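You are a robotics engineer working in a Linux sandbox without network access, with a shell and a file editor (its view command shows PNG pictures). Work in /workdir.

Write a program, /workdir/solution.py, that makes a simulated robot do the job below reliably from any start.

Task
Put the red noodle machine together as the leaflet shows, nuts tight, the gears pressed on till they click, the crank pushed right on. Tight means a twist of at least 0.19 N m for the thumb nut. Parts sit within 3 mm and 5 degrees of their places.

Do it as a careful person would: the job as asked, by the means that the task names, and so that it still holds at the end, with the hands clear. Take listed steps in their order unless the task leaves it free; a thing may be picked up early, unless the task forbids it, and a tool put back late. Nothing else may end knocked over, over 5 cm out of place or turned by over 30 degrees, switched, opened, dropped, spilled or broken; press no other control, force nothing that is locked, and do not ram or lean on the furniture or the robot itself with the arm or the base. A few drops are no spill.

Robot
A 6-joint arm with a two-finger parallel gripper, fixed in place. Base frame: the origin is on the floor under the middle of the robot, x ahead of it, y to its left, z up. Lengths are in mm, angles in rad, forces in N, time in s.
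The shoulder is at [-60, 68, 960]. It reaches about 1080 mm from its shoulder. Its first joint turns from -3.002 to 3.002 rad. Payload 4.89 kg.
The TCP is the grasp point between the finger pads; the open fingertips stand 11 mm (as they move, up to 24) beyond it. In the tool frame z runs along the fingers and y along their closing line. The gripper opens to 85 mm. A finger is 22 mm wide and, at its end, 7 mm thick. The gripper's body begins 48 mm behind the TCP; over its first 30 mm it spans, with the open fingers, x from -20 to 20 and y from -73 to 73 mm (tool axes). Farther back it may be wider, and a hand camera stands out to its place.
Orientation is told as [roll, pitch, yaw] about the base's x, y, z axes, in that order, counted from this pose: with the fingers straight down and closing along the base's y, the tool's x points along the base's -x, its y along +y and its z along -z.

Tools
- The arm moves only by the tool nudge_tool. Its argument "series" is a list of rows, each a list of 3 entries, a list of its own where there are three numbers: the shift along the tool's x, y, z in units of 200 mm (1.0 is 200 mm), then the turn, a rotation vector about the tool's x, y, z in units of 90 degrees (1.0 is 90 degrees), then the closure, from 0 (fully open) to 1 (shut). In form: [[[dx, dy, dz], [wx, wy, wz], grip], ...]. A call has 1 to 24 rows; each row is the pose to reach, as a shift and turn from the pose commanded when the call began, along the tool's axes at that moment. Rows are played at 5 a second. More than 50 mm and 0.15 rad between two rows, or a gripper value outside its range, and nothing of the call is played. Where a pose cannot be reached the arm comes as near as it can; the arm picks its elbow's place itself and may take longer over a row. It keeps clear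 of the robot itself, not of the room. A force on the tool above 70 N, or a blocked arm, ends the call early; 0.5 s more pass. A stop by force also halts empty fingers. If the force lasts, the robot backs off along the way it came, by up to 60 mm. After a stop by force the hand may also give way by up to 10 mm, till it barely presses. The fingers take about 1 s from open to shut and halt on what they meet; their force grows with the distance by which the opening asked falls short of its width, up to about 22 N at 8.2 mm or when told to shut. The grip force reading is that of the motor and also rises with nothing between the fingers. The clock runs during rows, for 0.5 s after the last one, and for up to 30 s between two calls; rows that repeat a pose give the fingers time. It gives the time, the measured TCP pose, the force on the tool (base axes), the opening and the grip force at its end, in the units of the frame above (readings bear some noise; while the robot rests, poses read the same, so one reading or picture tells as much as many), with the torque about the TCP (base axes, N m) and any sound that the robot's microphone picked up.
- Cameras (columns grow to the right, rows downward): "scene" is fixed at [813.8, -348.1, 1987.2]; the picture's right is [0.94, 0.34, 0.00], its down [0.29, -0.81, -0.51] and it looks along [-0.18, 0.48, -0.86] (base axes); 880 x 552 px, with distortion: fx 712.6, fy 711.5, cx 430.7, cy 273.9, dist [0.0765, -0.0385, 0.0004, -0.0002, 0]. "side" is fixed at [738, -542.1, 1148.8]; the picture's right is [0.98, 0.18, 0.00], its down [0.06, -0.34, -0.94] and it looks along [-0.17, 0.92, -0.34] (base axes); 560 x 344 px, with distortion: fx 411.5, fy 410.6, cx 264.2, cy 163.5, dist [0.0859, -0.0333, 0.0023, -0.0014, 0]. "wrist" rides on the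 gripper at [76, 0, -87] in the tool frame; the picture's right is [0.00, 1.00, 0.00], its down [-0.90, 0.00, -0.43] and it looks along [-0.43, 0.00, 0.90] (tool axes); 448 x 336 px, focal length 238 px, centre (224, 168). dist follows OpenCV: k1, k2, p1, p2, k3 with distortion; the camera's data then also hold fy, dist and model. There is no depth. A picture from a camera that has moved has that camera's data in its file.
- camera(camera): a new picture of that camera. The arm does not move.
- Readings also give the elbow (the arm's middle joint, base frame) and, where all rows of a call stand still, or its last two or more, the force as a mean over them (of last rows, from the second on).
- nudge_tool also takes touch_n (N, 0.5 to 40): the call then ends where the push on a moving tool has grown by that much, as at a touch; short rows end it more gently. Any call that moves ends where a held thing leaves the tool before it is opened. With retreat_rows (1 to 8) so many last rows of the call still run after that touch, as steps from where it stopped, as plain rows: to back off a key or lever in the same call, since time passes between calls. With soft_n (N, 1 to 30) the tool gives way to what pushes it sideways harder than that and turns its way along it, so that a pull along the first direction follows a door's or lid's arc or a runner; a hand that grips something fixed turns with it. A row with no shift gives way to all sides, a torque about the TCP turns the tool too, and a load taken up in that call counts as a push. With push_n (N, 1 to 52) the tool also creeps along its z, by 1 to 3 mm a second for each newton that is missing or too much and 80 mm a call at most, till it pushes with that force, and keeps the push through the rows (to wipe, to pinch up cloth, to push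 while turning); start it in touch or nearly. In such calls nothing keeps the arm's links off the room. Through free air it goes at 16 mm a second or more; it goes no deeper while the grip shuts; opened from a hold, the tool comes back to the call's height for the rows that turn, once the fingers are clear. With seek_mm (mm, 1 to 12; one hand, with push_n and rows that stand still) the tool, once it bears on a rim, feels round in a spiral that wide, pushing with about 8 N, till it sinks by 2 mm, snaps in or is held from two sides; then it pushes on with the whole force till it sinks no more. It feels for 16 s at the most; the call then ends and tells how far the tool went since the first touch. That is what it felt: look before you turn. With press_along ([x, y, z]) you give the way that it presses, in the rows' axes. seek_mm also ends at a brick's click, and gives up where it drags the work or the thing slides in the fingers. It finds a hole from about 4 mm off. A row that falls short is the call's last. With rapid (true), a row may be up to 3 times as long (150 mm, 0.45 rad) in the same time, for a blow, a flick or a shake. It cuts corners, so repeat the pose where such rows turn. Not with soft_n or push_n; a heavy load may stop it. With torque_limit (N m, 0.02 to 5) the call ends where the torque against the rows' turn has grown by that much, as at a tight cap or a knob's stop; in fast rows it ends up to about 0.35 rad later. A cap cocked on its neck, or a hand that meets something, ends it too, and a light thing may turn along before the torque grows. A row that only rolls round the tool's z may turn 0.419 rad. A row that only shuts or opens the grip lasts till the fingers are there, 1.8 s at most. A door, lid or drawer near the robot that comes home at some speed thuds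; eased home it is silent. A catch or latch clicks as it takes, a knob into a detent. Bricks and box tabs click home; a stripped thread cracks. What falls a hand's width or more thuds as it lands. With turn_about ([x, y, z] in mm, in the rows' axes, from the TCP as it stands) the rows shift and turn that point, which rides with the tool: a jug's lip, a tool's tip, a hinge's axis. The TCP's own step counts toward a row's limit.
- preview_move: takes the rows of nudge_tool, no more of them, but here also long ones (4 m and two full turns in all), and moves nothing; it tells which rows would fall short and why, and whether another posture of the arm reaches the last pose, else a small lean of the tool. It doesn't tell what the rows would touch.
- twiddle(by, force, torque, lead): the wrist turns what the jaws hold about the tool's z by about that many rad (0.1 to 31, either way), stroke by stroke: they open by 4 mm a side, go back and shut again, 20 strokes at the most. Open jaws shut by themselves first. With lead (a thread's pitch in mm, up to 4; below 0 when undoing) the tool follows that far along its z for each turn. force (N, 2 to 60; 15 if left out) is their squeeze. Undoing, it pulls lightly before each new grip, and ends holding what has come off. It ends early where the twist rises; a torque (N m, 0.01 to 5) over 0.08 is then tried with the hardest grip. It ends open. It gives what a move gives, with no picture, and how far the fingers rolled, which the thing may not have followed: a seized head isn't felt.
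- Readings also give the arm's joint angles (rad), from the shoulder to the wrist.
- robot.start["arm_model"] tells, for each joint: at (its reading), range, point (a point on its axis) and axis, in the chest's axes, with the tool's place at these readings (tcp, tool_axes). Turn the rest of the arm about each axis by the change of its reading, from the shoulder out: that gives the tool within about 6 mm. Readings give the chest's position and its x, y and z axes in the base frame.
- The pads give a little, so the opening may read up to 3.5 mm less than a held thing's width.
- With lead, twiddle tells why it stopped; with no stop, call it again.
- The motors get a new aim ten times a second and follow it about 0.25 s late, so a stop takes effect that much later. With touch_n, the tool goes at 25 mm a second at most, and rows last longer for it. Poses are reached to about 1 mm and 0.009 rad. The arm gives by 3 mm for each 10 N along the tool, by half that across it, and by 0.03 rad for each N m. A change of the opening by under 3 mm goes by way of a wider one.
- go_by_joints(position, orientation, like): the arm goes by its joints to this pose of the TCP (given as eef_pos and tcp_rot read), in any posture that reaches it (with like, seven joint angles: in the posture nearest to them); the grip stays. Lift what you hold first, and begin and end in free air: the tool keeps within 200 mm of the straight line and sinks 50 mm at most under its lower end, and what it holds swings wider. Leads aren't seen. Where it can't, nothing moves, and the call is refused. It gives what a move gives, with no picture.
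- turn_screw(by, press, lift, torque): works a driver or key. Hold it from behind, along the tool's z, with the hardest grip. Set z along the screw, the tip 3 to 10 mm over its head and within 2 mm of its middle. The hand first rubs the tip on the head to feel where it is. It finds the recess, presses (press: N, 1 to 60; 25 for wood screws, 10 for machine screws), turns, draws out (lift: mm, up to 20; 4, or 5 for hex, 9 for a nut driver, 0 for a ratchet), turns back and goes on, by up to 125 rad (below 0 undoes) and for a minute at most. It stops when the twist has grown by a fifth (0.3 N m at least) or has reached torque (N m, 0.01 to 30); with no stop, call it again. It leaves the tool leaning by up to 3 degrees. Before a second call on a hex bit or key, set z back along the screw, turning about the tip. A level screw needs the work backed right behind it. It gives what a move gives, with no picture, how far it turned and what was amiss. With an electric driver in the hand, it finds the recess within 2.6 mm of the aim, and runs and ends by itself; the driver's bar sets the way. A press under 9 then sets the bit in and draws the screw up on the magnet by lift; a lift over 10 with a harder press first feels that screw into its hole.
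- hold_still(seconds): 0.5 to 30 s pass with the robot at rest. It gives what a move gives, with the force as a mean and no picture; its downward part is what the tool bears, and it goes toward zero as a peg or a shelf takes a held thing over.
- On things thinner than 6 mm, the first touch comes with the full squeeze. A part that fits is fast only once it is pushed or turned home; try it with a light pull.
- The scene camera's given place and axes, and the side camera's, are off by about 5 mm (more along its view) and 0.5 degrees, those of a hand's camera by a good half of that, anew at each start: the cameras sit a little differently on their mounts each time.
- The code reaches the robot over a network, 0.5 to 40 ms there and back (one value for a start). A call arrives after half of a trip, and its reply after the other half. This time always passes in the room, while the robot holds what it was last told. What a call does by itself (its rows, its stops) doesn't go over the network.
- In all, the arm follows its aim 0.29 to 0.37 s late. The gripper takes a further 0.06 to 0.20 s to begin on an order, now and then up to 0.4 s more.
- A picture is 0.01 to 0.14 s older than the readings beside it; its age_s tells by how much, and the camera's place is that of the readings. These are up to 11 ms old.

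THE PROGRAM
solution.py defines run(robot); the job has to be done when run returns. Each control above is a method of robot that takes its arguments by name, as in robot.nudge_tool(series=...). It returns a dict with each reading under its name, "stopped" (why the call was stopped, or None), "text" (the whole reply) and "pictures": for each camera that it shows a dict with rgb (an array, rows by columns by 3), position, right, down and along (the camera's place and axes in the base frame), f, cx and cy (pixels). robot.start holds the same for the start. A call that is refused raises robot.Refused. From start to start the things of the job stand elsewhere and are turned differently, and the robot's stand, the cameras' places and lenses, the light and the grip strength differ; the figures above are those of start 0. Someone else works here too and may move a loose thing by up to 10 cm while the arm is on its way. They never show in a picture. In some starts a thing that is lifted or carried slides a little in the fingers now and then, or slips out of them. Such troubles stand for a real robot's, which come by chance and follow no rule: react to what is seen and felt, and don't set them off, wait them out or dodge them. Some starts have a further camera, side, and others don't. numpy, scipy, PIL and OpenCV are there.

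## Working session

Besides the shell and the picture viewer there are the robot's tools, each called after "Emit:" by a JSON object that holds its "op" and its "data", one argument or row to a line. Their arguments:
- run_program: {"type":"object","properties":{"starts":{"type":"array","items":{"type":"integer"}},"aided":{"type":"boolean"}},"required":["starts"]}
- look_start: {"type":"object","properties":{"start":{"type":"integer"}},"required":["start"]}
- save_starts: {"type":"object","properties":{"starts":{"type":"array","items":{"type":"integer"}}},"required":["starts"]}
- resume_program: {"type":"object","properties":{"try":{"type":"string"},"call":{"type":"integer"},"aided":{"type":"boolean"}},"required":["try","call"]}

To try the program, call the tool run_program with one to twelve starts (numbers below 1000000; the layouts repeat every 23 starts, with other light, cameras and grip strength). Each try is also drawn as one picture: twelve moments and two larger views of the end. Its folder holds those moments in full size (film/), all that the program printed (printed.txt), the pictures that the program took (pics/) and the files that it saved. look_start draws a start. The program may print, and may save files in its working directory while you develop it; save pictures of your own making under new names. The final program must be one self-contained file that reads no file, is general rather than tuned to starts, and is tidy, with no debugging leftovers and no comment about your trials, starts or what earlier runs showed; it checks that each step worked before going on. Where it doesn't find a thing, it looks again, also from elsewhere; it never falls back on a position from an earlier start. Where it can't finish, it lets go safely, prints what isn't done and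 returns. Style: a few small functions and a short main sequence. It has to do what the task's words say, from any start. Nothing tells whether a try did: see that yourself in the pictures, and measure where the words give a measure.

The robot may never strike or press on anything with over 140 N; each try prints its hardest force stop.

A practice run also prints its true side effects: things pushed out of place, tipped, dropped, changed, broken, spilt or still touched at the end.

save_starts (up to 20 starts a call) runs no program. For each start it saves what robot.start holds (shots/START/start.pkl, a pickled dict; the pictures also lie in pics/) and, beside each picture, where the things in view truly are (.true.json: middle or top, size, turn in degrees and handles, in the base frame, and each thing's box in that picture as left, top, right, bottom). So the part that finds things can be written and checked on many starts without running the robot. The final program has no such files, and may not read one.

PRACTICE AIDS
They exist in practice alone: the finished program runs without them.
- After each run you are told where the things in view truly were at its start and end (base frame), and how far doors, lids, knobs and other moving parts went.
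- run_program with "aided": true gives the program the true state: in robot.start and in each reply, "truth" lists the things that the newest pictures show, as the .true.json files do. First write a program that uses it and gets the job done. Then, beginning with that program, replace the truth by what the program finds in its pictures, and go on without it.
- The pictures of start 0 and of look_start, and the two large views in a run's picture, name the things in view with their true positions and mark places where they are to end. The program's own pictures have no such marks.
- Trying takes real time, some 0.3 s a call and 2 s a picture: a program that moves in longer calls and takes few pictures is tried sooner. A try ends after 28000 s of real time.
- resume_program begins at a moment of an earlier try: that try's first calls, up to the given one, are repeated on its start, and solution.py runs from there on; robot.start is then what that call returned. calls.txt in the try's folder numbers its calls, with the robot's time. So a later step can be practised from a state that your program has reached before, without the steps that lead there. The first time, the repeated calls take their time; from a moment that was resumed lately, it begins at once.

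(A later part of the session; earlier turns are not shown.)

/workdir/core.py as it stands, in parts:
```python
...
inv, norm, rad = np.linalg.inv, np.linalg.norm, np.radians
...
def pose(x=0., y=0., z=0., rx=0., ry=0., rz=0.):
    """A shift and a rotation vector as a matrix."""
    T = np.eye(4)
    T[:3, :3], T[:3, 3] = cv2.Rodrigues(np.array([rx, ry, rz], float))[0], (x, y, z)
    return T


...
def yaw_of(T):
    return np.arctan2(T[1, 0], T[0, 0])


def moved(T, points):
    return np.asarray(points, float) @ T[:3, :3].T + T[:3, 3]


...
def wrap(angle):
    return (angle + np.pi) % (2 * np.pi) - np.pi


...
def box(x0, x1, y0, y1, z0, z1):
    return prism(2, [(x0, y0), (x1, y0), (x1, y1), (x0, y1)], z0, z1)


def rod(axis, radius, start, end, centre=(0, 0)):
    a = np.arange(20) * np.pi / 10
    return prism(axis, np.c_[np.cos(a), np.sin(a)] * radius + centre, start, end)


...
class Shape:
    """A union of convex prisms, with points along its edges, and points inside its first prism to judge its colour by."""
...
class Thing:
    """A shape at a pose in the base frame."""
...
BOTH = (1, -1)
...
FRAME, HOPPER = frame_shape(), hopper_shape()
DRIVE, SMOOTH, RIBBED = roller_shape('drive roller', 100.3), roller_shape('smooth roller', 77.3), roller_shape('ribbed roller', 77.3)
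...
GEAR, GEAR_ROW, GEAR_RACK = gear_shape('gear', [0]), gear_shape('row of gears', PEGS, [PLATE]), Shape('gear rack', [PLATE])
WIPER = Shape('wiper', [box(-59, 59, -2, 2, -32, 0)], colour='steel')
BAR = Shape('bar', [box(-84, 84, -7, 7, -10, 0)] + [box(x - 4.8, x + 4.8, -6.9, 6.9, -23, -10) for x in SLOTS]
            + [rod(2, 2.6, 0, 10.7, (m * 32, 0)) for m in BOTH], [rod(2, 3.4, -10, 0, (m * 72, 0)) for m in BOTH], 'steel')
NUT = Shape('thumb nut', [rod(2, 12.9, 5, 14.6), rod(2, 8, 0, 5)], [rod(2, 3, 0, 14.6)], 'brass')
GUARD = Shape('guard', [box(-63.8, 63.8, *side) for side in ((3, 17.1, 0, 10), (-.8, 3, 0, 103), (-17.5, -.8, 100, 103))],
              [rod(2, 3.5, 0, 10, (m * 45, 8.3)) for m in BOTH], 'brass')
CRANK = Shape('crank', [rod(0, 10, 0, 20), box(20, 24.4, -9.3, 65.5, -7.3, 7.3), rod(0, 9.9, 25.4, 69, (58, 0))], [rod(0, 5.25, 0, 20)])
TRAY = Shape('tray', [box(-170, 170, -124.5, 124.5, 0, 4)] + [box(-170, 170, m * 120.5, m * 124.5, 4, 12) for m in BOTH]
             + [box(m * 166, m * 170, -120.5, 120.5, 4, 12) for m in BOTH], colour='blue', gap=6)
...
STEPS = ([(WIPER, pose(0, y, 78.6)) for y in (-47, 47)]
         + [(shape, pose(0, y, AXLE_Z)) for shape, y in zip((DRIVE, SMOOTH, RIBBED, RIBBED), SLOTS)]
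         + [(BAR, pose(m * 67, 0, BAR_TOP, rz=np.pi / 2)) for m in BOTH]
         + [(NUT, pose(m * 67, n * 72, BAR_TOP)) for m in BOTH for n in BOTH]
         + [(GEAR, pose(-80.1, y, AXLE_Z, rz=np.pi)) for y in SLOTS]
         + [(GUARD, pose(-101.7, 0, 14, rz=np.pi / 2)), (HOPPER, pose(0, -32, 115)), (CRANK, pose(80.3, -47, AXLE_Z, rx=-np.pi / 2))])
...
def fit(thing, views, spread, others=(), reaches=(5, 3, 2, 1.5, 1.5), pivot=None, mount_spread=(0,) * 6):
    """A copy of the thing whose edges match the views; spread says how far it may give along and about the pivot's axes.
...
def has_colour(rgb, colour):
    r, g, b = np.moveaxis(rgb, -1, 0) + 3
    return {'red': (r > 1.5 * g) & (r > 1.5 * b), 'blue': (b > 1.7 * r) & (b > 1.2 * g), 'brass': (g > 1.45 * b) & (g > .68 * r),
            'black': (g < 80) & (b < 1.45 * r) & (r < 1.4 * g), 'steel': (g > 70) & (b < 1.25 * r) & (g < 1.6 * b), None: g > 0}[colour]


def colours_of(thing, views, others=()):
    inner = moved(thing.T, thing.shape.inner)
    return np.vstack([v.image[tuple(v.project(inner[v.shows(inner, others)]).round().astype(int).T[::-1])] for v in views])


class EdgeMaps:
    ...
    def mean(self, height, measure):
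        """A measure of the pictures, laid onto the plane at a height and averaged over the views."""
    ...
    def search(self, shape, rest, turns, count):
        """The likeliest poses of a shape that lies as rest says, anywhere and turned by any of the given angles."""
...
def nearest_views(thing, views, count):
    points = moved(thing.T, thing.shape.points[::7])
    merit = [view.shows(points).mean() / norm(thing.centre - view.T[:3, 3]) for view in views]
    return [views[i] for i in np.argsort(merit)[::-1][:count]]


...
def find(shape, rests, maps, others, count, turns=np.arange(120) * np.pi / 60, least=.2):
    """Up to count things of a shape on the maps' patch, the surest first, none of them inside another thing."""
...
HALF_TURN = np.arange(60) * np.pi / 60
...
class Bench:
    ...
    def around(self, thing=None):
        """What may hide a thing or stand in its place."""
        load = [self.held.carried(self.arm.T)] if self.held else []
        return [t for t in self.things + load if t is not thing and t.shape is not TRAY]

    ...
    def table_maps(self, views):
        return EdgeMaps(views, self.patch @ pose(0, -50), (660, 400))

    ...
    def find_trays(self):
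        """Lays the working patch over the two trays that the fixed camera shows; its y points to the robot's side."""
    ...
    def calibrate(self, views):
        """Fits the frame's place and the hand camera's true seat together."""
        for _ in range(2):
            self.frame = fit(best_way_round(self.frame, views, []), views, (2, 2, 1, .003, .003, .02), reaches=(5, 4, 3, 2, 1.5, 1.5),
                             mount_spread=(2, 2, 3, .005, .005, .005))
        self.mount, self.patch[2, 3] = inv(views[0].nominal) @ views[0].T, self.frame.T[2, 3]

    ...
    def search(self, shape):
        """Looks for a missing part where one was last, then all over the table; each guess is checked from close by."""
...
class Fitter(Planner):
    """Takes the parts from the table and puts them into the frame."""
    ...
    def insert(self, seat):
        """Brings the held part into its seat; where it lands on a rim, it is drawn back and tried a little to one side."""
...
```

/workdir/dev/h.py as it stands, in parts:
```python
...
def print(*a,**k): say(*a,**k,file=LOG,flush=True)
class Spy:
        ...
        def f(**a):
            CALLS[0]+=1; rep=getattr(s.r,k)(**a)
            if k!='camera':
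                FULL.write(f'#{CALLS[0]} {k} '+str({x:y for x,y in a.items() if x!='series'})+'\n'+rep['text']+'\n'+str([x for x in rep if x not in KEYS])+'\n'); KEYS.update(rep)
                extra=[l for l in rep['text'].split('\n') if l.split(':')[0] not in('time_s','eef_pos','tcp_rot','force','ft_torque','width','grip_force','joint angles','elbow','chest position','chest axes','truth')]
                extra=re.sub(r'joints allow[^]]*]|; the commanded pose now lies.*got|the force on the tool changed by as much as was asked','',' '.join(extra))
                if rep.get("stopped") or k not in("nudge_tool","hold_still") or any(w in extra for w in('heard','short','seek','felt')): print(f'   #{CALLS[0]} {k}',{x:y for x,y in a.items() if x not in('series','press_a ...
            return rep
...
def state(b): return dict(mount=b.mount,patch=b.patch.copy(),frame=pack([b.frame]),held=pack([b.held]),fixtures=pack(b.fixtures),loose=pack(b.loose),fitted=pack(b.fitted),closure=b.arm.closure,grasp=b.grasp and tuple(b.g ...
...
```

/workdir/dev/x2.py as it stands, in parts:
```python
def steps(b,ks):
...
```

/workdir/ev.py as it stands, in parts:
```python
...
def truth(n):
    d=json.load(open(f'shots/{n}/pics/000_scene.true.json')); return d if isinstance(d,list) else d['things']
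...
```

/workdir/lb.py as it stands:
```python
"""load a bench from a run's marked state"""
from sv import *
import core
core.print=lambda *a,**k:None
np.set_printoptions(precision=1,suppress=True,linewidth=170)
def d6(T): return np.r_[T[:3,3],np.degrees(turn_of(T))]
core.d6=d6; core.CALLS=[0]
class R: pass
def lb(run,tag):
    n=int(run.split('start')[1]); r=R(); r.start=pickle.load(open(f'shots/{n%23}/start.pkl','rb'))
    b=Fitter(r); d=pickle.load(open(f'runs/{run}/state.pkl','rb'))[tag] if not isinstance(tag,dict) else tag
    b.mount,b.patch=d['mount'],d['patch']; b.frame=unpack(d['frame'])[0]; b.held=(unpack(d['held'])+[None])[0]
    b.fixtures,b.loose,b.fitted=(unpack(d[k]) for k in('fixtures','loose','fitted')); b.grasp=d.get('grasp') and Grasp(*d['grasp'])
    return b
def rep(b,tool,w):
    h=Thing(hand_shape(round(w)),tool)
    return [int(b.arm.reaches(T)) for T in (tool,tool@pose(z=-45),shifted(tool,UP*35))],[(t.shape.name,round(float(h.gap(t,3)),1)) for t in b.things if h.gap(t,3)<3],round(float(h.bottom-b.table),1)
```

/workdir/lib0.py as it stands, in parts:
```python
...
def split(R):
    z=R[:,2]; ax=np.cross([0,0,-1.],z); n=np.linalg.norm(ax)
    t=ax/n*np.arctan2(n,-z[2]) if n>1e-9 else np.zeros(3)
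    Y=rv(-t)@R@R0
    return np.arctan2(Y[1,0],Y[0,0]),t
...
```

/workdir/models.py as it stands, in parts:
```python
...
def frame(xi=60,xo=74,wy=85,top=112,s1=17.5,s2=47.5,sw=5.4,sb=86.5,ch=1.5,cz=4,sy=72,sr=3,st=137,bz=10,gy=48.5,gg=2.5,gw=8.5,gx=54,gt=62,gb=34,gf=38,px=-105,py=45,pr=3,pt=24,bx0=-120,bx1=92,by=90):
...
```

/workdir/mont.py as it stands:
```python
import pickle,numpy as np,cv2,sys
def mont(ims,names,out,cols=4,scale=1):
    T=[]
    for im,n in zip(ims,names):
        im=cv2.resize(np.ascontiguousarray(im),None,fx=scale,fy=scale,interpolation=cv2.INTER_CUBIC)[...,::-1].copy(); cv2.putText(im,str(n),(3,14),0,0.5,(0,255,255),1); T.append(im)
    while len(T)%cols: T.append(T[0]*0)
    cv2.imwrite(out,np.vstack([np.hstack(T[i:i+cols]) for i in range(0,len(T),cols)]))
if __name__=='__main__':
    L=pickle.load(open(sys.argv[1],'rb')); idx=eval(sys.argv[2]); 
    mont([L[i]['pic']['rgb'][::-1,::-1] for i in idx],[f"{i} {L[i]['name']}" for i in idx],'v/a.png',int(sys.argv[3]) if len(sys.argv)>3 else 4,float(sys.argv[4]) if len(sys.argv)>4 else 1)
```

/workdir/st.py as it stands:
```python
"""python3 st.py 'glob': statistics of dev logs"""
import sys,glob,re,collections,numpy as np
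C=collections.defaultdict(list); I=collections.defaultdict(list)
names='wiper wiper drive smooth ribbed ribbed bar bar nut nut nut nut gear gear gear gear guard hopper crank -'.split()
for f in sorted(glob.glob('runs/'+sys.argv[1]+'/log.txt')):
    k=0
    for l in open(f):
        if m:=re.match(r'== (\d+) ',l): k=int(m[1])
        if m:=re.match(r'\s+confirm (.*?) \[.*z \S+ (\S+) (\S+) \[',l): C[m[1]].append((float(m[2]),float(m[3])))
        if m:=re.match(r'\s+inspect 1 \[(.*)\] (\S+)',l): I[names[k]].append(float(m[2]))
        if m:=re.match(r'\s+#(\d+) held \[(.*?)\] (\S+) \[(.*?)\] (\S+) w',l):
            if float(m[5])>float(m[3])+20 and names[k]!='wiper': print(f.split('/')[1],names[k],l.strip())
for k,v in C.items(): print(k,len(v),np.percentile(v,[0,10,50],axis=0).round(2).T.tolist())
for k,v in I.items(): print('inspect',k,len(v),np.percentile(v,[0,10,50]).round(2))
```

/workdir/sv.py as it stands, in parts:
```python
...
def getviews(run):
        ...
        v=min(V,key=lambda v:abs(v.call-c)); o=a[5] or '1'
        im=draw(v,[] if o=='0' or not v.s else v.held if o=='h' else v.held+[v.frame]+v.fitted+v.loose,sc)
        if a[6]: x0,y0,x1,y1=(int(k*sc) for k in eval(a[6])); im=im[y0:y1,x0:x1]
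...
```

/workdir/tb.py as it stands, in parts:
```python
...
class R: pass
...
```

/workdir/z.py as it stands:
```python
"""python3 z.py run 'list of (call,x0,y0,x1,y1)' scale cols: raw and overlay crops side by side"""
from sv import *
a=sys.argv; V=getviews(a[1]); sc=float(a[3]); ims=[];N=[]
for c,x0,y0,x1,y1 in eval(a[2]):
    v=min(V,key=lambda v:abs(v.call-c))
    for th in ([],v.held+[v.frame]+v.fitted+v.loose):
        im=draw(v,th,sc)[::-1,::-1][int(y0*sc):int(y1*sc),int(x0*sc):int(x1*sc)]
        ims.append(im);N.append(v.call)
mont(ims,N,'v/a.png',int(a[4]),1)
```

View /workdir/v/a.png

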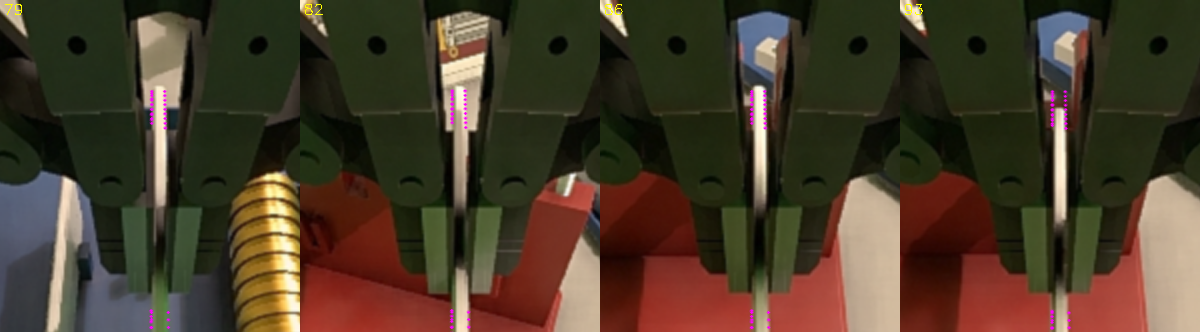

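```bash
cd /workdir && python3 st.py "020*" | sed 's/held \[[^]]*\]//; s/020_start//' | cut -c1-110; sed -n 178,212p runs/020_start37/log.txt | cut -c1-130 | grep -v "home\|frame"
```

```text
24 gear #597  -13 [-0.6 -0.   0.4  0.   3.  -0. ] 11 w17.8
24 guard #683  86 [ 5.5  0.3  2.7 -0.2 -3.   0.3] 137 w20.8
26 guard #701  -5 [ 0.2  0.2  0.2  1.1 -3.1 -0.5] 61 w20.6
26 guard #722  82 [ 6.3  0.1 -0.5 -0.2 -3.6  0.2] 110 w20.6
26 guard #726  81 [-6.1 -0.5  0.4 -0.1  3.8 -0.3] 107 w20.6
26 hopper #754  145 [ 0.2 -0.4 -0.4  0.   0.5  0. ] 172 w48.3
27 bar #279  83 [ 0.3  0.2 -0.6  0.3 -0.7  0. ] 105 w14.3
27 bar #316  13 [ 0.9 -0.   3.5 -0.  -1.  -0.1] 60 w14.1
27 crank #785  7 [-1.5 -0.2  3.3  0.2 -2.6 -0.3] 40 w4.9
28 smooth #176  29 [-1.  -0.1 -0.6 -0.   0.3 -0. ] 57 w27.8
28 guard #694  92 [ 5.7 -0.2 -0.4 -0.3 -3.2  0.1] 121 w21.1
29 smooth #176  36 [-0.8  0.3 -0.4  0.   0.7  0.2] 58 w27.8
29 nut #443  -15 [1.  0.1 2.9 0.  3.3 0. ] 15 w25.2
32 gear #546  -8 [-2.4  0.   2.9 -0.   0.   0. ] 13 w18.2
32 gear #617  -13 [-2.5  0.   2.8 -0.  -0.1  0. ] 16 w17.4
32 guard #676  82 [ 0.7 -0.1 -0.6 -0.   0.2  0.1] 108 w20.7
33 smooth #178  28 [-1.4 -0.2 -0.5  0.   0.2 -0. ] 56 w27.8
33 gear #499  -8 [-0.5  0.  -0.1  0.   0.4  0. ] 15 w17.7
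33 gear #577  -16 [-0.9 -0.1 -0.2  0.   0.  -0.1] 6 w17.7
35 bar #277  37 [ 0.3  0.3  0.3 -0.   0.2  0.1] 61 w14.6
35 nut #527  -2 [-1.   0.   0.3 -0.   0.4  0. ] 22 w25.3
35 gear #604  -12 [-0.7  0.1 -0.2  0.   0.1  0. ] 15 w17.5
35 gear #682  -8 [-0.9  0.1  0.2 -0.  -0.5  0. ] 16 w18.0
37 gear #572  -14 [-0.8 -0.1 -0.1  0.  -0.1 -0.1] 13 w17.7
38 gear #638  -11 [-2.3 -0.   2.6  0.   0.2 -0. ] 13 w17.8
wiper 46 [[0.12, 0.47, 0.57], [0.31, 0.45, 0.56]]
drive roller 20 [[0.44, 0.48, 0.52], [0.43, 0.45, 0.52]]
smooth roller 20 [[0.44, 0.48, 0.55], [0.43, 0.46, 0.54]]
ribbed roller 40 [[0.34, 0.36, 0.41], [0.34, 0.37, 0.44]]
bar 40 [[0.41, 0.49, 0.57], [0.38, 0.45, 0.57]]
thumb nut 82 [[0.31, 0.58, 0.66], [0.43, 0.54, 0.66]]
gear 80 [[0.15, 0.25, 0.35], [0.17, 0.28, 0.37]]
guard 20 [[0.55, 0.57, 0.64], [0.47, 0.54, 0.61]]
hopper 18 [[0.53, 0.55, 0.63], [0.57, 0.59, 0.67]]
crank 20 [[0.49, 0.5, 0.55], [0.4, 0.42, 0.52]]
inspect wiper 20 [0.51 0.51 0.66]
inspect drive 10 [0.46 0.46 0.52]
inspect smooth 10 [0.56 0.56 0.6 ]
inspect ribbed 20 [0.29 0.33 0.38]
inspect bar 20 [0.46 0.54 0.58]
inspect nut 41 [0.48 0.56 0.62]
inspect gear 38 [0.38 0.49 0.56]
inspect guard 9 [0.51 0.51 0.68]
inspect hopper 9 [0.56 0.58 0.66]
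inspect crank 9 [0.28 0.31 0.36]
  inspect 1 [-0.4 -0.4 -0. ] 0.63
== 12 call 500 cpu 60
   confirm gear [-1.1 -0.8 -1.3] z 27.2 0.15 0.17 [ 0.  -0.4  0. ]
the gear is not where it was; trying again
   confirm gear [-1.2  2.7 -0.6] z 26.5 0.16 0.18 [-0.  -0.2  0. ]
the gear is not where it was; trying again
   confirm gear [ 0.4 -3.1 -1. ] z 25.0 0.51 0.51 [-0.1  0.1 -0. ]
  take gear tilt 0 cost 0.00 (18, 32)
   confirm gear [-0.1  0.1  0. ] z 25.0 0.49 0.46 [-0.1  0.1 -0. ]
   #533 held [-0.  -0.1 -0.   0.  -0.  -0.1] 9 [-0.4 -0.1  0.3  0.  -0.6 -0.1] 10 w18.0
== 12h call 533 cpu 61
   #537 held [-0.  -0.1 -0.   0.   0.  -0. ] -0 [-0.7 -0.1 -0.2  0.  -3.2 -0.1] 14 w16.8
   #540 held [-0. -0. -0.  0.  0. -0.] 3 [-0.6 -0.  -0.2  0.  -3.2 -0. ] 14 w16.8
  at gear [-2.9 -0.3 -0.6  0.2  0.1 -0.1] tilt 20 short 4
  pushed [-2.9 -0.3 -0.6  0.2  0.1 -0.1] [0.4, -0.5, -1.2] [-0.04, -0.01, -0.01]
   #549 nudge_tool {'touch_n': 4} F [ 0.5 -0.4  0.4] w 0.0 |  heard: snap stopped in row 12: 
  inspect 1 [ 0.9  0.6 -0.8] 0.61
== 13 call 554 cpu 62
   confirm gear [ 0.2 -0.5  1.5] z 25.9 0.32 0.33 [-1.   0.5 -0. ]
  take gear tilt 3 cost 0.05 (18, 32)
   confirm gear [ 0.   0.5 -1.2] z 25.0 0.28 0.33 [-0.1  0.5 -0. ]
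   #572 held [-0.  0. -0. -0.  0.  0.] -14 [-0.8 -0.1 -0.1  0.  -0.1 -0.1] 13 w17.7
== 13h call 572 cpu 62
   #576 held [-0.  -0.1 -0.   0.   0.  -0.1] 9 [-0.1 -0.1 -0.1  0.  -0.1 -0.1] 11 w17.7
   #579 held [-0.1 -0.  -0.  -0.   0.  -0. ] 1 [-0.3 -0.  -0.1 -0.   0.  -0. ] 9 w17.5
   #582 nudge_tool {'touch_n': 5} F [-0.5 -1.   0.9] w 17.5 |  stopped in row 5: 
  at gear [-15.5   0.4  -0.2  -0.2   0.4  -0.1] tilt 18 short 4
   #585 nudge_tool {'push_n': 8} F [ 6.3 -7.9 -1.7] w 17.5 | mean force: [6.83, -4.56, -1.59]  heard: snap
  pushed [ 0.1 -0.2 -1.4 -0.  -0.  -0.5] [6.1, -4.8, -2.4] [-0.06, -0.08, -0.04]
  inspect 1 [ 0.7  0.2 -0.7] 0.62
== 14 call 597 cpu 63
```

```bash
cd /workdir && cat > t31.py <<'E'
from lb import *
def load(r):
    V=getviews(r); b=lb(r,0)
    for v in V[:20]: v.T=v.nominal.copy()
    b.patch[2,3]=740; return b,V[:14],V[14:20]
if __name__=='__main__':
  for r in sys.argv[1:]:
    b,S,C=load(r); n=int(r.split('start')[1]); t=[t for t in truth(n%23) if t['name']=='machine frame'][0]
    err=lambda f:((moved(f.T,(-16,0,68))-t['centre']).round(1),'%.1f %.2f %.0f'%(np.degrees(wrap(yaw_of(f.T)-rad(t['yaw']))),f.support,f.evidence))
    maps=b.table_maps(S); G=maps.search(FRAME,pose(),np.arange(120)*np.pi/60,3); print([err(g) for g in G])
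    b.frame=find(FRAME,[pose()],maps,[],1,least=.1)[0]; print(err(b.frame))
    b.calibrate(S+C); print(err(b.frame),d6(b.mount))
    maps=b.table_maps(S); print([(d6(inv(b.patch)@t.T).round(),round(t.support,2)) for t in find(TRAY,[pose()],maps,b.machine,3,HALF_TURN,least=0)])
E
python3 t31.py 020_start30 020_start36 017_start40 020_start37
```

```text
[(array([5.6, 4.9, 0. ]), '0.4 0.00 0'), (array([-30.4, -31.1,   0. ]), '0.4 0.00 0'), (array([9.4, 8.1, 0. ]), '-179.6 0.00 0')]
(array([-18.4, -17.7,   3.5]), '179.8 0.37 316')
(array([ 3.4,  5.5, 15. ]), '0.0 0.29 -199') [ -0.3   4.3 -10.6  -0.1   0.1  -0.3]
[(array([-170.,   57.,   -5.,    2.,    0.,  -12.]), np.float64(0.16)), (array([499., -76.,  -5.,  -1.,  -0., -13.]), np.float64(0.15))]
[(array([-2. ,  1.4,  0. ]), '-1.6 0.00 0'), (array([-5.4,  6.9,  0. ]), '-178.6 0.00 0'), (array([-103.6,   90.8,    0. ]), '4.4 0.00 0')]
(array([-1.5,  0.3, -3.2]), '-0.1 0.52 1041')
(array([ 0.1, -0.5,  0.2]), '-0.2 0.56 4459') [ 2.   1.3 -2.1 -0.2  0.  -0.1]
[(array([-304.,   17.,    0.,    1.,    0.,   93.]), np.float64(0.11)), (array([295.,  68.,   0.,  -0.,  -1.,  96.]), np.float64(0.08))]
[(array([-0.8, -4.3,  0. ]), '-0.7 0.00 0'), (array([ 7.6, 21.9,  0. ]), '179.3 0.00 0'), (array([35.2, 90.1,  0. ]), '179.3 0.00 0')]
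(array([-0.2, -5.3, -0.3]), '-0.3 0.36 302')
(array([-0.1,  0.4, -0.2]), '-0.1 0.54 4569') [ 0.6 -2.8 -2.9  0.3 -0.1 -0.2]
[(array([-308.,    3.,    0.,    1.,    1.,   90.]), np.float64(0.29)), (array([323.,   0.,   2.,   1.,  -1.,  87.]), np.float64(0.2))]
[(array([-2.6, -1. ,  0. ]), '-1.5 0.00 0'), (array([-277.,  -59.,    0.]), '-16.5 0.00 0'), (array([-12.5,  33.8,   0. ]), '-1.5 0.00 0')]
(array([-2.8, -1.3,  1.6]), '-0.0 0.38 331')
(array([-0.9, -0.5, -0. ]), '-0.3 0.53 4218') [-1.   0.5  2.4  0.2 -0.1  0.2]
[(array([-313.,    8.,    0.,    1.,    0.,   80.]), np.float64(0.42)), (array([308., -75.,   1.,  -1.,   0., -97.]), np.float64(0.31))]
```

```bash
cd /workdir && cat > t32.py <<'E'
from lb import *
import glob
np.set_printoptions(precision=2)
for r in sorted(glob.glob('runs/020*'))+sorted(glob.glob('runs/017*')):
    r=r[5:]; V=getviews(r)[:14]; b=lb(r,0)
    for v in V: v.T=v.nominal@b.mount
    maps=b.table_maps(V); seen=maps.mean(0,lambda im:1); ok=seen>.6
    grey=np.array([np.median((maps.mean(0,lambda im:im[...,c])/seen)[ok]) for c in range(3)])
    out=[]
    for s in (GEAR,NUT,GUARD,BAR,WIPER,FRAME):
        ts=[t for t in b.things if t.shape is s]; c=np.vstack([colours_of(t,nearest_views(t,V,4),b.around(t)) for t in ts]); out.append('%.2f'%has_colour(c,s.colour).mean())
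    tr=[Thing(TRAY,b.patch@pose(m*310,0,rz=np.pi/2)) for m in BOTH]; c=np.vstack([colours_of(t,nearest_views(t,V,4),b.around(t)) for t in tr]); out.append('%.2f'%has_colour(c,'blue').mean())
    g=[t for t in b.things if t.shape is GEAR]; cg=np.vstack([colours_of(t,nearest_views(t,V,4),b.around(t)) for t in g])
    print(r[9:],grey.round(),' '.join(out),'tray',(np.median(c,0)/grey),'gear',np.percentile(cg,70,axis=0)/grey)
E
python3 t32.py 2>&1 | grep -v Warn | grep -v grey=; python3 - <<'E'
import sys; sys.path.insert(0,'/workdir')
from sv import *
print([v.call for v in getviews('020_start37') if 498<v.call<535],[v.call for v in getviews('020_start36')][:20])
E
```

```text
24 [149. 141. 137.] 0.74 0.72 1.00 0.99 0.97 0.90 0.89 tray [0.4  0.67 1.04] gear [0.37 0.43 0.48]
26 [125. 105. 112.] 0.75 0.86 1.00 0.97 0.96 0.97 0.95 tray [0.43 0.77 1.17] gear [0.35 0.45 0.49]
27 [114. 108. 113.] 0.75 0.81 0.98 0.93 0.95 0.93 0.83 tray [0.37 0.62 0.95] gear [0.36 0.43 0.47]
28 [128. 117. 111.] 0.78 0.93 1.00 0.95 0.86 0.94 0.73 tray [0.37 0.59 0.92] gear [0.32 0.38 0.42]
29 [162. 142. 141.] 0.64 0.77 1.00 0.98 0.94 0.97 0.74 tray [0.45 0.7  1.05] gear [0.4  0.47 0.53]
30 [127. 118. 105.] 0.83 0.67 0.98 0.88 0.75 0.97 0.27 tray [1.   1.03 1.04] gear [0.43 0.46 0.52]
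32 [122. 120. 112.] 0.78 0.80 1.00 0.95 0.98 0.97 0.77 tray [0.41 0.62 0.95] gear [0.31 0.36 0.41]
33 [131. 119. 115.] 0.81 0.85 0.98 0.94 0.95 1.00 0.82 tray [0.39 0.64 1.01] gear [0.35 0.41 0.45]
35 [162. 153. 141.] 0.65 0.63 0.89 0.99 0.96 0.93 0.51 tray [0.43 0.61 0.83] gear [0.44 0.47 0.57]
36 [155. 127. 105.] 0.87 0.79 0.95 0.99 0.88 1.00 0.26 tray [0.44 0.65 0.92] gear [0.35 0.38 0.41]
37 [128. 110. 113.] 0.80 0.96 1.00 0.95 0.98 1.00 0.81 tray [0.42 0.71 1.05] gear [0.38 0.49 0.48]
38 [134. 125. 123.] 0.73 0.85 0.98 0.94 0.94 0.98 0.62 tray [0.4  0.64 0.99] gear [0.42 0.49 0.54]
23 [135. 116. 108.] 0.80 0.87 0.97 0.98 0.95 0.88 0.68 tray [0.38 0.62 0.97] gear [0.35 0.42 0.47]
25 [136. 114. 114.] 0.84 0.94 0.98 0.98 0.92 0.94 0.74 tray [0.4  0.68 1.03] gear [0.37 0.46 0.5 ]
31 [113. 104. 103.] 0.83 0.77 1.00 0.95 0.79 0.94 0.71 tray [0.35 0.55 0.79] gear [0.35 0.41 0.45]
34 [154. 129. 123.] 0.73 0.75 1.00 0.99 0.95 0.97 0.71 tray [0.37 0.6  0.92] gear [0.36 0.42 0.46]
39 [136. 128. 127.] 0.75 0.87 0.97 1.00 0.97 0.98 0.84 tray [0.4  0.6  0.95] gear [0.39 0.45 0.5 ]
40 [127. 107.  96.] 0.92 0.91 0.98 0.99 0.84 0.98 0.46 tray [0.42 0.66 1.  ] gear [0.36 0.41 0.43]
43 [134. 112. 111.] 0.75 0.99 0.98 0.98 0.98 1.00 0.86 tray [0.4  0.68 1.04] gear [0.32 0.41 0.45]
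45 [119. 103.  98.] 0.77 0.94 1.00 0.98 0.89 0.85 0.80 tray [0.39 0.67 1.07] gear [0.35 0.43 0.51]
[500, 504, 507, 512, 515, 520, 523, 529, 533] [4, 7, 10, 13, 16, 19, 22, 26, 29, 32, 35, 38, 41, 44, 47, 50, 53, 57, 60, 63]
```

```bash
cd /workdir && python3 z.py 020_start37 "[(504,140,90,330,240),(507,130,60,320,210),(512,140,90,330,240),(515,130,60,320,210)]" 1.6 4
```

```text
(no output)
```

View /workdir/v/a.png

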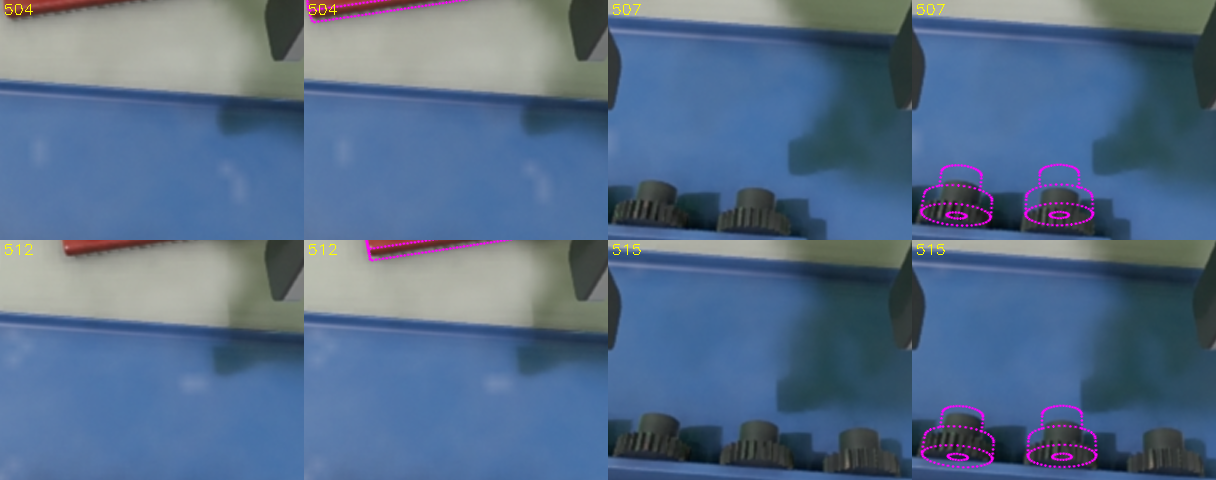

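Emit:
{"op": "save_starts", "data": {
  "starts": [1000,1001,1002,1003,1004,1005,1006,1007,1008,1009,1010,1011,1012,1013,1014,1015,1016,1017,1018,1019]
}}

```text
shots/1000: start.pkl, pics/000_scene.true.json, pics/000_wrist.true.json, pics/000_side.true.json
shots/1001: start.pkl, pics/000_scene.true.json, pics/000_wrist.true.json, pics/000_side.true.json
shots/1002: start.pkl, pics/000_scene.true.json, pics/000_wrist.true.json, pics/000_side.true.json
shots/1003: start.pkl, pics/000_scene.true.json, pics/000_wrist.true.json, pics/000_side.true.json
shots/1004: start.pkl, pics/000_scene.true.json, pics/000_wrist.true.json, pics/000_side.true.json
shots/1005: start.pkl, pics/000_scene.true.json, pics/000_wrist.true.json, pics/000_side.true.json
shots/1006: start.pkl, pics/000_scene.true.json, pics/000_wrist.true.json, pics/000_side.true.json
shots/1007: start.pkl, pics/000_scene.true.json, pics/000_wrist.true.json, pics/000_side.true.json
shots/1008: start.pkl, pics/000_scene.true.json, pics/000_wrist.true.json, pics/000_side.true.json
shots/1009: start.pkl, pics/000_scene.true.json, pics/000_wrist.true.json, pics/000_side.true.json
shots/1010: start.pkl, pics/000_scene.true.json, pics/000_wrist.true.json, pics/000_side.true.json
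shots/1011: start.pkl, pics/000_scene.true.json, pics/000_wrist.true.json, pics/000_side.true.json
shots/1012: start.pkl, pics/000_scene.true.json, pics/000_wrist.true.json, pics/000_side.true.json
shots/1013: start.pkl, pics/000_scene.true.json, pics/000_wrist.true.json, pics/000_side.true.json
shots/1014: start.pkl, pics/000_scene.true.json, pics/000_wrist.true.json, pics/000_side.true.json
shots/1015: start.pkl, pics/000_scene.true.json, pics/000_wrist.true.json, pics/000_side.true.json
shots/1016: start.pkl, pics/000_scene.true.json, pics/000_wrist.true.json, pics/000_side.true.json
shots/1017: start.pkl, pics/000_scene.true.json, pics/000_wrist.true.json, pics/000_side.true.json
shots/1018: start.pkl, pics/000_scene.true.json, pics/000_wrist.true.json, pics/000_side.true.json
shots/1019: start.pkl, pics/000_scene.true.json, pics/000_wrist.true.json, pics/000_side.true.json
```

```bash
cd /workdir && grep -B4 -A3 "trying again" runs/020_start28/log.txt | cut -c1-130; cat > t33.py <<'E'
from tb import *
import glob
for d in sorted(glob.glob('shots/*'),key=lambda d:int(d[6:])):
    n=int(d[6:]); r=R(); r.start=pickle.load(open(f'{d}/start.pkl','rb')); r.camera=lambda camera:r.start
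    b=Fitter(r); ok=b.find_trays()
    if n<23: globals().setdefault('P',{})[n]=b.patch
    else: print(n,ok and (b.patch-P[n%23])[:2,3].round().tolist()+[round(np.degrees(wrap(yaw_of(b.patch)-yaw_of(P[n%23]))))],end=' | ')
E
python3 t33.py
```

```text
== 9 call 360 cpu 55
   confirm thumb nut [ 0.2 -0.3 -0.4] z 0.0 0.72 0.73 [ 0.  -0.1  0. ]
  take thumb nut tilt 0 cost 0.15 (25.8, 35.8)
   #371 nudge_tool {'touch_n': 6} F [0.  0.3 0.6] w 35.5 |  stopped in row 4: 
the fingers met something at the thumb nut; trying again
   confirm thumb nut [ 0.2  0.4 -0.3] z 4.0 0.66 0.67 [-0.2 -0.1  0. ]
  take thumb nut tilt 0 cost 0.00 (25.8, 39.8)
   confirm thumb nut [ 0.2 -0.   1. ] z 5.1 0.64 0.51 [-0.  0.  0.]
--
== 11 call 455 cpu 63
   confirm thumb nut [-0.2 -0.   0. ] z 0.0 0.73 0.72 [0.1 0.  0. ]
  take thumb nut tilt 0 cost 0.60 (25.8, 39.8)
   #466 nudge_tool {'touch_n': 6} F [ 0.3 -0.7  0.5] w 40.2 |  stopped in row 4: 
the fingers met something at the thumb nut; trying again
   confirm thumb nut [ 0.3  0.3 -0. ] z 0.0 0.77 0.72 [-0.   0.1  0. ]
  take thumb nut tilt 30 cost 1.17 (25.8, 39.8)
   confirm thumb nut [-0.   0.1  0. ] z 0.0 0.70 0.47 [0.  0.2 0. ]
--
== 13 call 546 cpu 81
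   confirm gear [ 0.6 -1.   1.7] z 26.7 0.47 0.48 [-0.1  0.  -0. ]
  take gear tilt 0 cost 0.01 (18, 32)
   confirm gear [-0.  -0.   0.2] z 26.9 0.44 0.47 [-0.1  0.  -0. ]
the fingers did not close on the gear; trying again
   confirm gear [ 0.6 -1.   1.9] z 26.9 0.42 0.49 [ 0.   0.1 -0. ]
  take gear tilt 0 cost 0.00 (18, 32)
   confirm gear [ 0.  -0.  -0.1] z 26.8 0.41 0.45 [-0.  -0.1 -0. ]
1000 [-4.0, -0.0, 0] | 1001 [-9.0, -2.0, 0] | 1002 [6.0, 18.0, 0] | 1003 [8.0, 8.0, 1] | 1004 [14.0, -1.0, 0] | 1005 [3.0, 15.0, -1] | 1006 [-15.0, -12.0, 1] | 1007 [-4.0, 5.0, 0] | 1008 [-3.0, -3.0, 1] | 1009 [-8.0, -10.0, 0] | 1010 [-11.0, -23.0, 2] | 1011 [-18.0, 3.0, 0] | 1012 [4.0, 9.0, 0] | 1013 [0.0, -3.0, 1] | 1014 [18.0, -3.0, 0] | 1015 [-12.0, 7.0, 0] | 1016 [2.0, 24.0, 0] | 1017 [-4.0, 2.0, 0] | 1018 [-5.0, 4.0, 0] | 1019 [-36.0, 26.0, 8] | 
```

```bash
cd /workdir && cat > t34.py <<'E'
from lb import *
r='020_start28'; V=getviews(r); b=lb(r,9)
print([(d6(inv(t.T)@n.T)[:3].round(1)) for t in b.fixtures if t.shape is TRAY for n in b.loose if n.shape is NUT and norm(n.centre-t.centre)<300])
print([v.call for v in V if 360<v.call<372 or 455<v.call<470 or 546<v.call<575])
E
python3 t34.py; grep -A7 "^#37[01] \|^#466 \|^#56[0-9] " runs/020_start28/full.txt | grep "^#\|eef\|width\|stopped" | tr '\n' ' ' | sed 's/#/\n#/g' | cut -c1-110; python3 - <<'E'
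s=open('/workdir/sv.py').read().replace('v.held+[v.frame]+v.fitted+v.loose,sc','v.held+[v.frame]+v.fitted+v.loose+v.fixtures,sc'); open('/workdir/sv.py','w').write(s)
E
python3 sv.py 020_start28 "[364,367,459,462]" 4 1.3 1 "(110,100,340,336)"
```

```text
[array([ -28.1, -194.8,   -3.4]), array([-151.8,   30.7,    3.8]), array([-186.3,   97.3,    1. ])]
[364, 367, 459, 462, 550, 553, 559, 566, 569]

#370 nudge_tool {'touch_n': 6} eef_pos: [478.1, -421.6, 787.8] width: 35.5 
#371 nudge_tool {'touch_n': 6} eef_pos: [478.0, -422.3, 777.0] width: 35.5 
#466 nudge_tool {'touch_n': 6} eef_pos: [476.7, -422.0, 776.3] width: 40.2 
#560 nudge_tool {} eef_pos: [683.2, -521.1, 782.4] width: 28.9 
#561 nudge_tool {} eef_pos: [683.2, -521.1, 782.4] width: 37.1 
#562 nudge_tool {} eef_pos: [681.9, -520.9, 835.0] width: 37.1 
#563 nudge_tool {} eef_pos: [606.2, -467.6, 891.3] width: 37.1 
#564 nudge_tool {} eef_pos: [606.5, -466.9, 891.3] width: 84.9 
#565 hold_still {'seconds': 0.5} eef_pos: [606.5, -467.0, 891.3] width: 84.9 
#567 nudge_tool {} eef_pos: [637.7, -518.7, 838.3] width: 84.9 
#568 hold_still {'seconds': 0.5} eef_pos: [637.7, -518.7, 838.4] width: 84.9 
```

View /workdir/v/a.png

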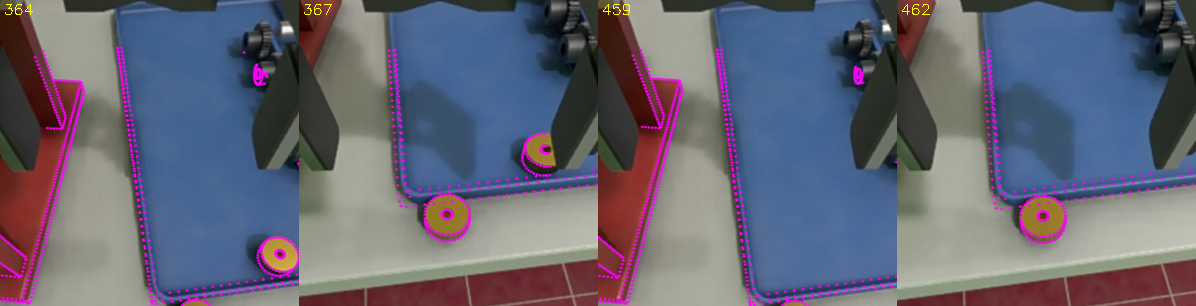

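```bash
cd /workdir && cat > t35.py <<'E'
from lb import *
np.set_printoptions(precision=2)
runs=['020_start24','020_start26','020_start28','020_start32','020_start33','020_start38','017_start34','017_start23']
def descend(make,p,steps,cases,spread,name):
    def score(p):
        s=make(*p); return sum(fit(Thing(s,T),vs,spread,oth,reaches=(4,2.5,1.5,1.5)).evidence for T,vs,oth in cases)
    best=score(p); print(name,p,round(best))
    for sc in (2,1,.5):
        for i in range(len(p)):
            for m in (1,-1):
                while True:
                    q=list(p); q[i]=round(q[i]+m*sc*steps[i],2); e=score(q)
                    if e<=best: break
                    p,best=q,e
        print(name,p,round(best),flush=True)
    return p
T_,G_=[],[]
for r in runs:
    V=getviews(r); b=lb(r,0); S=V[:20]
    for v in S: v.T=v.nominal@b.mount
    T_+=[(t.T,nearest_views(t,S,4),b.around()) for t in b.fixtures if t.shape is TRAY][:1+(len(T_)<6)]
    St=pickle.load(open(f'runs/{r}/state.pkl','rb'))
    for k in (12,14):
        a=St[k]['call']; c=St[f'{k}h']['call']; vs=[v for v in V if a<v.call<c][-3:]; b=lb(r,k); b2=lb(r,f'{k}h')
        g=[t for t in vs[-1].loose if t.shape is GEAR]; g=min(g,key=lambda t:norm(t.centre-vs[-1].tool[:3,3]))
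        T=g.T.copy(); T[2,3]=b.table+25; G_.append((T,vs,[t for t in b.fixtures if t.shape is GEAR_RACK]))
def tray(L,W,H,t,F,c): return Shape('tray',[box(-L+t,L-t,-W+t,W-t,0,F)]+[box(-L+c,L-c,m*(W-t),m*W,0,H) for m in BOTH]+[box(m*(L-t),m*L,-W+c,W-c,0,H) for m in BOTH],colour='blue',gap=8)
descend(lambda *p:tray(*p,8),[172,125,12,4,4],[1,1,1,.7,.7],T_,(3,3,.1,.001,.001,.02),'tray')
descend(lambda R,w,r,l,h:Shape('gear',[rod(0,R,-w,w),rod(0,r,w,l)],[rod(0,h,-w,l)],'black'),[14.8,4.1,9,16.1,4.2],[.4,.3,.3,.4,.3],G_,(3,3,.1,.001,.001,.03),'gear')
E
python3 t35.py; python3 z.py 020_start28 "[(559,150,130,290,250),(553,170,120,290,220)]" 3 4
```

```text
tray [172, 125, 12, 4, 4] 1429
tray [174, 125, 12, 5.4, 5.4] 1635
tray [174, 126, 11, 4.7, 4.0] 2050
tray [174, 126, 11, 4.7, 4.0] 2050
gear [14.8, 4.1, 9, 16.1, 4.2] 366
gear [16.4, 4.7, 9, 16.1, 3.6] 592
gear [15.6, 4.4, 9, 16.5, 3.3] 843
gear [15.8, 4.4, 9, 16.3, 3.15] 869Traceback (most recent call last):
  File "/workdir/z.py", line 9, in <module>
    mont(ims,N,'v/a.png',int(a[4]),1)
    ~~~~^^^^^^^^^^^^^^^^^^^^^^^^^^^^^
  File "/workdir/mont.py", line 7, in mont
    cv2.imwrite(out,np.vstack([np.hstack(T[i:i+cols]) for i in range(0,len(T),cols)]))
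                               ~~~~~~~~~^^^^^^^^^^^^^
    return _nx.concatenate(arrs, 1, dtype=dtype, casting=casting)
           ~~~~~~~~~~~~~~~^^^^^^^^^^^^^^^^^^^^^^^^^^^^^^^^^^^^^^^
ValueError: all the input array dimensions except for the concatenation axis must match exactly, but along dimension 0, the array at index 0 has size 360 and the array at index 2 has size 300
```

View /workdir/v/a.png

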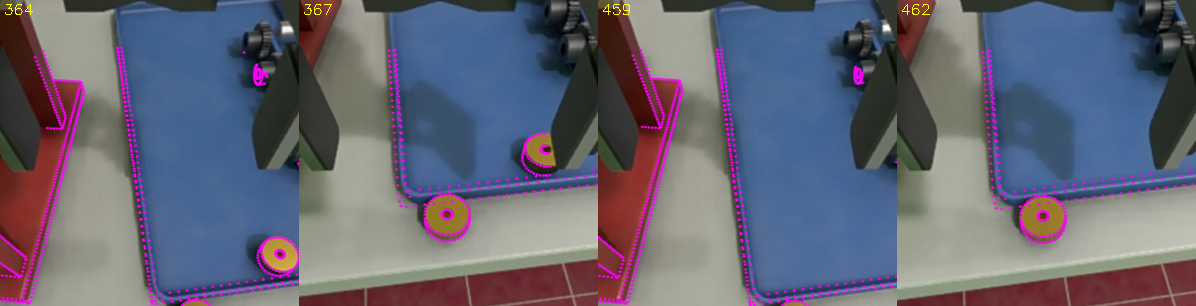

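```bash
cd /workdir && python3 - <<'E'
s=open('t35.py').read()
s=s[:s.index('T_,G_=[],[]')]+'''
import collections
C=collections.defaultdict(list)
for r in runs:
    V=getviews(r); St=pickle.load(open(f'runs/{r}/state.pkl','rb'))
    for k,shape in ((4,RIBBED),(3,SMOOTH),(9,NUT),(13,GEAR),(18,CRANK),(16,GUARD),(6,BAR),(17,HOPPER)):
        a=St[k]['call']; c=St[f'{k}h']['call']; vs=[v for v in V if a<v.call<c][-3:]; b=lb(r,k)
        g=[t for t in vs[-1].loose if t.shape is shape]; g=min(g,key=lambda t:norm(t.centre-vs[-1].tool[:3,3]))
        C[shape].append((g.T,vs,[t for t in b.fixtures if t.shape is GEAR_RACK]))
        h=[v for v in V if v.call==c][0]; C[shape,'h'].append((h.held[0].T,[h],[]))
        if k+1 in St:
            h=[v for v in V if v.call<=St[k+1]['call']][-1]; C[shape,'s'].append((b.frame.T@STEPS[k][1],[h],b.machine))
sp=(2,2,.5,.01,.01,.03)
def gear(R,w,r,l,h): return Shape('gear',[rod(0,R,-w,w),rod(0,r,w,l)],[rod(0,h,-w,l)],'black')
descend(gear,[15.8,4.4,9,16.3,4.2],[.4,.3,.3,.4,.3],C[GEAR,'h']+C[GEAR,'s'],sp,'gear held')
descend(lambda r,t,a,b,w,R,c,d,y,h:Shape('c',[rod(0,r,0,20),box(20,t,a,b,-w,w),rod(0,R,c,d,(y,0))],[rod(0,h,0,20)]),[10,24.4,-9.3,65.5,7.3,9.9,25.4,69,58,5.25],[.3,.3,.6,.6,.3,.3,.4,.5,.4,.3],C[CRANK]+C[CRANK,'s'],sp,'crank')
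for s in (RIBBED,SMOOTH): descend(lambda R,L,a,b,e:Shape('r',[rod(0,R,-L,L),rod(0,5,a,-L),rod(0,4,b,a),rod(0,5,L,e)]),[14.1,58.4,-76,-90.3,77.3],[.3,.3,.5,.5,.5],C[s],sp,s.name)
descend(lambda R,a,H,r,h:Shape('n',[rod(2,R,a,H),rod(2,r,0,a)],[rod(2,h,0,H)],'brass'),[12.9,5,14.6,8,3],[.2,.4,.3,.5,.2],C[NUT]+C[NUT,'h']+C[NUT,'s'],sp,'nut')
'''
open('t36.py','w').write(s)
E
python3 t36.py | awk '{k=$1$2; sub(/\[.*/,"",k); if(!(k in f)){f[k]=1; print} last[k]=$0} END{for(k in last) print "-> " last[k]}'
```

```text
gear held [15.8, 4.4, 9, 16.3, 4.2] 140
crank [10, 24.4, -9.3, 65.5, 7.3, 9.9, 25.4, 69, 58, 5.25] 1520
ribbed roller [14.1, 58.4, -76, -90.3, 77.3] 735
smooth roller [14.1, 58.4, -76, -90.3, 77.3] 1745
nut [12.9, 5, 14.6, 8, 3] 1144
-> gear held [15.6, 3.65, 9, 15.9, 4.05] 254
-> nut [12.9, 5.2, 14.75, 8, 3.2] 1179
-> ribbed roller [14.1, 58.4, -76, -91.05, 76.8] 754
-> crank [10, 24.85, -9.3, 65.5, 6.55, 9.9, 25.0, 69.0, 58, 5.4] 1712
-> smooth roller [14.25, 58.55, -75.0, -90.8, 77.05] 1884
```

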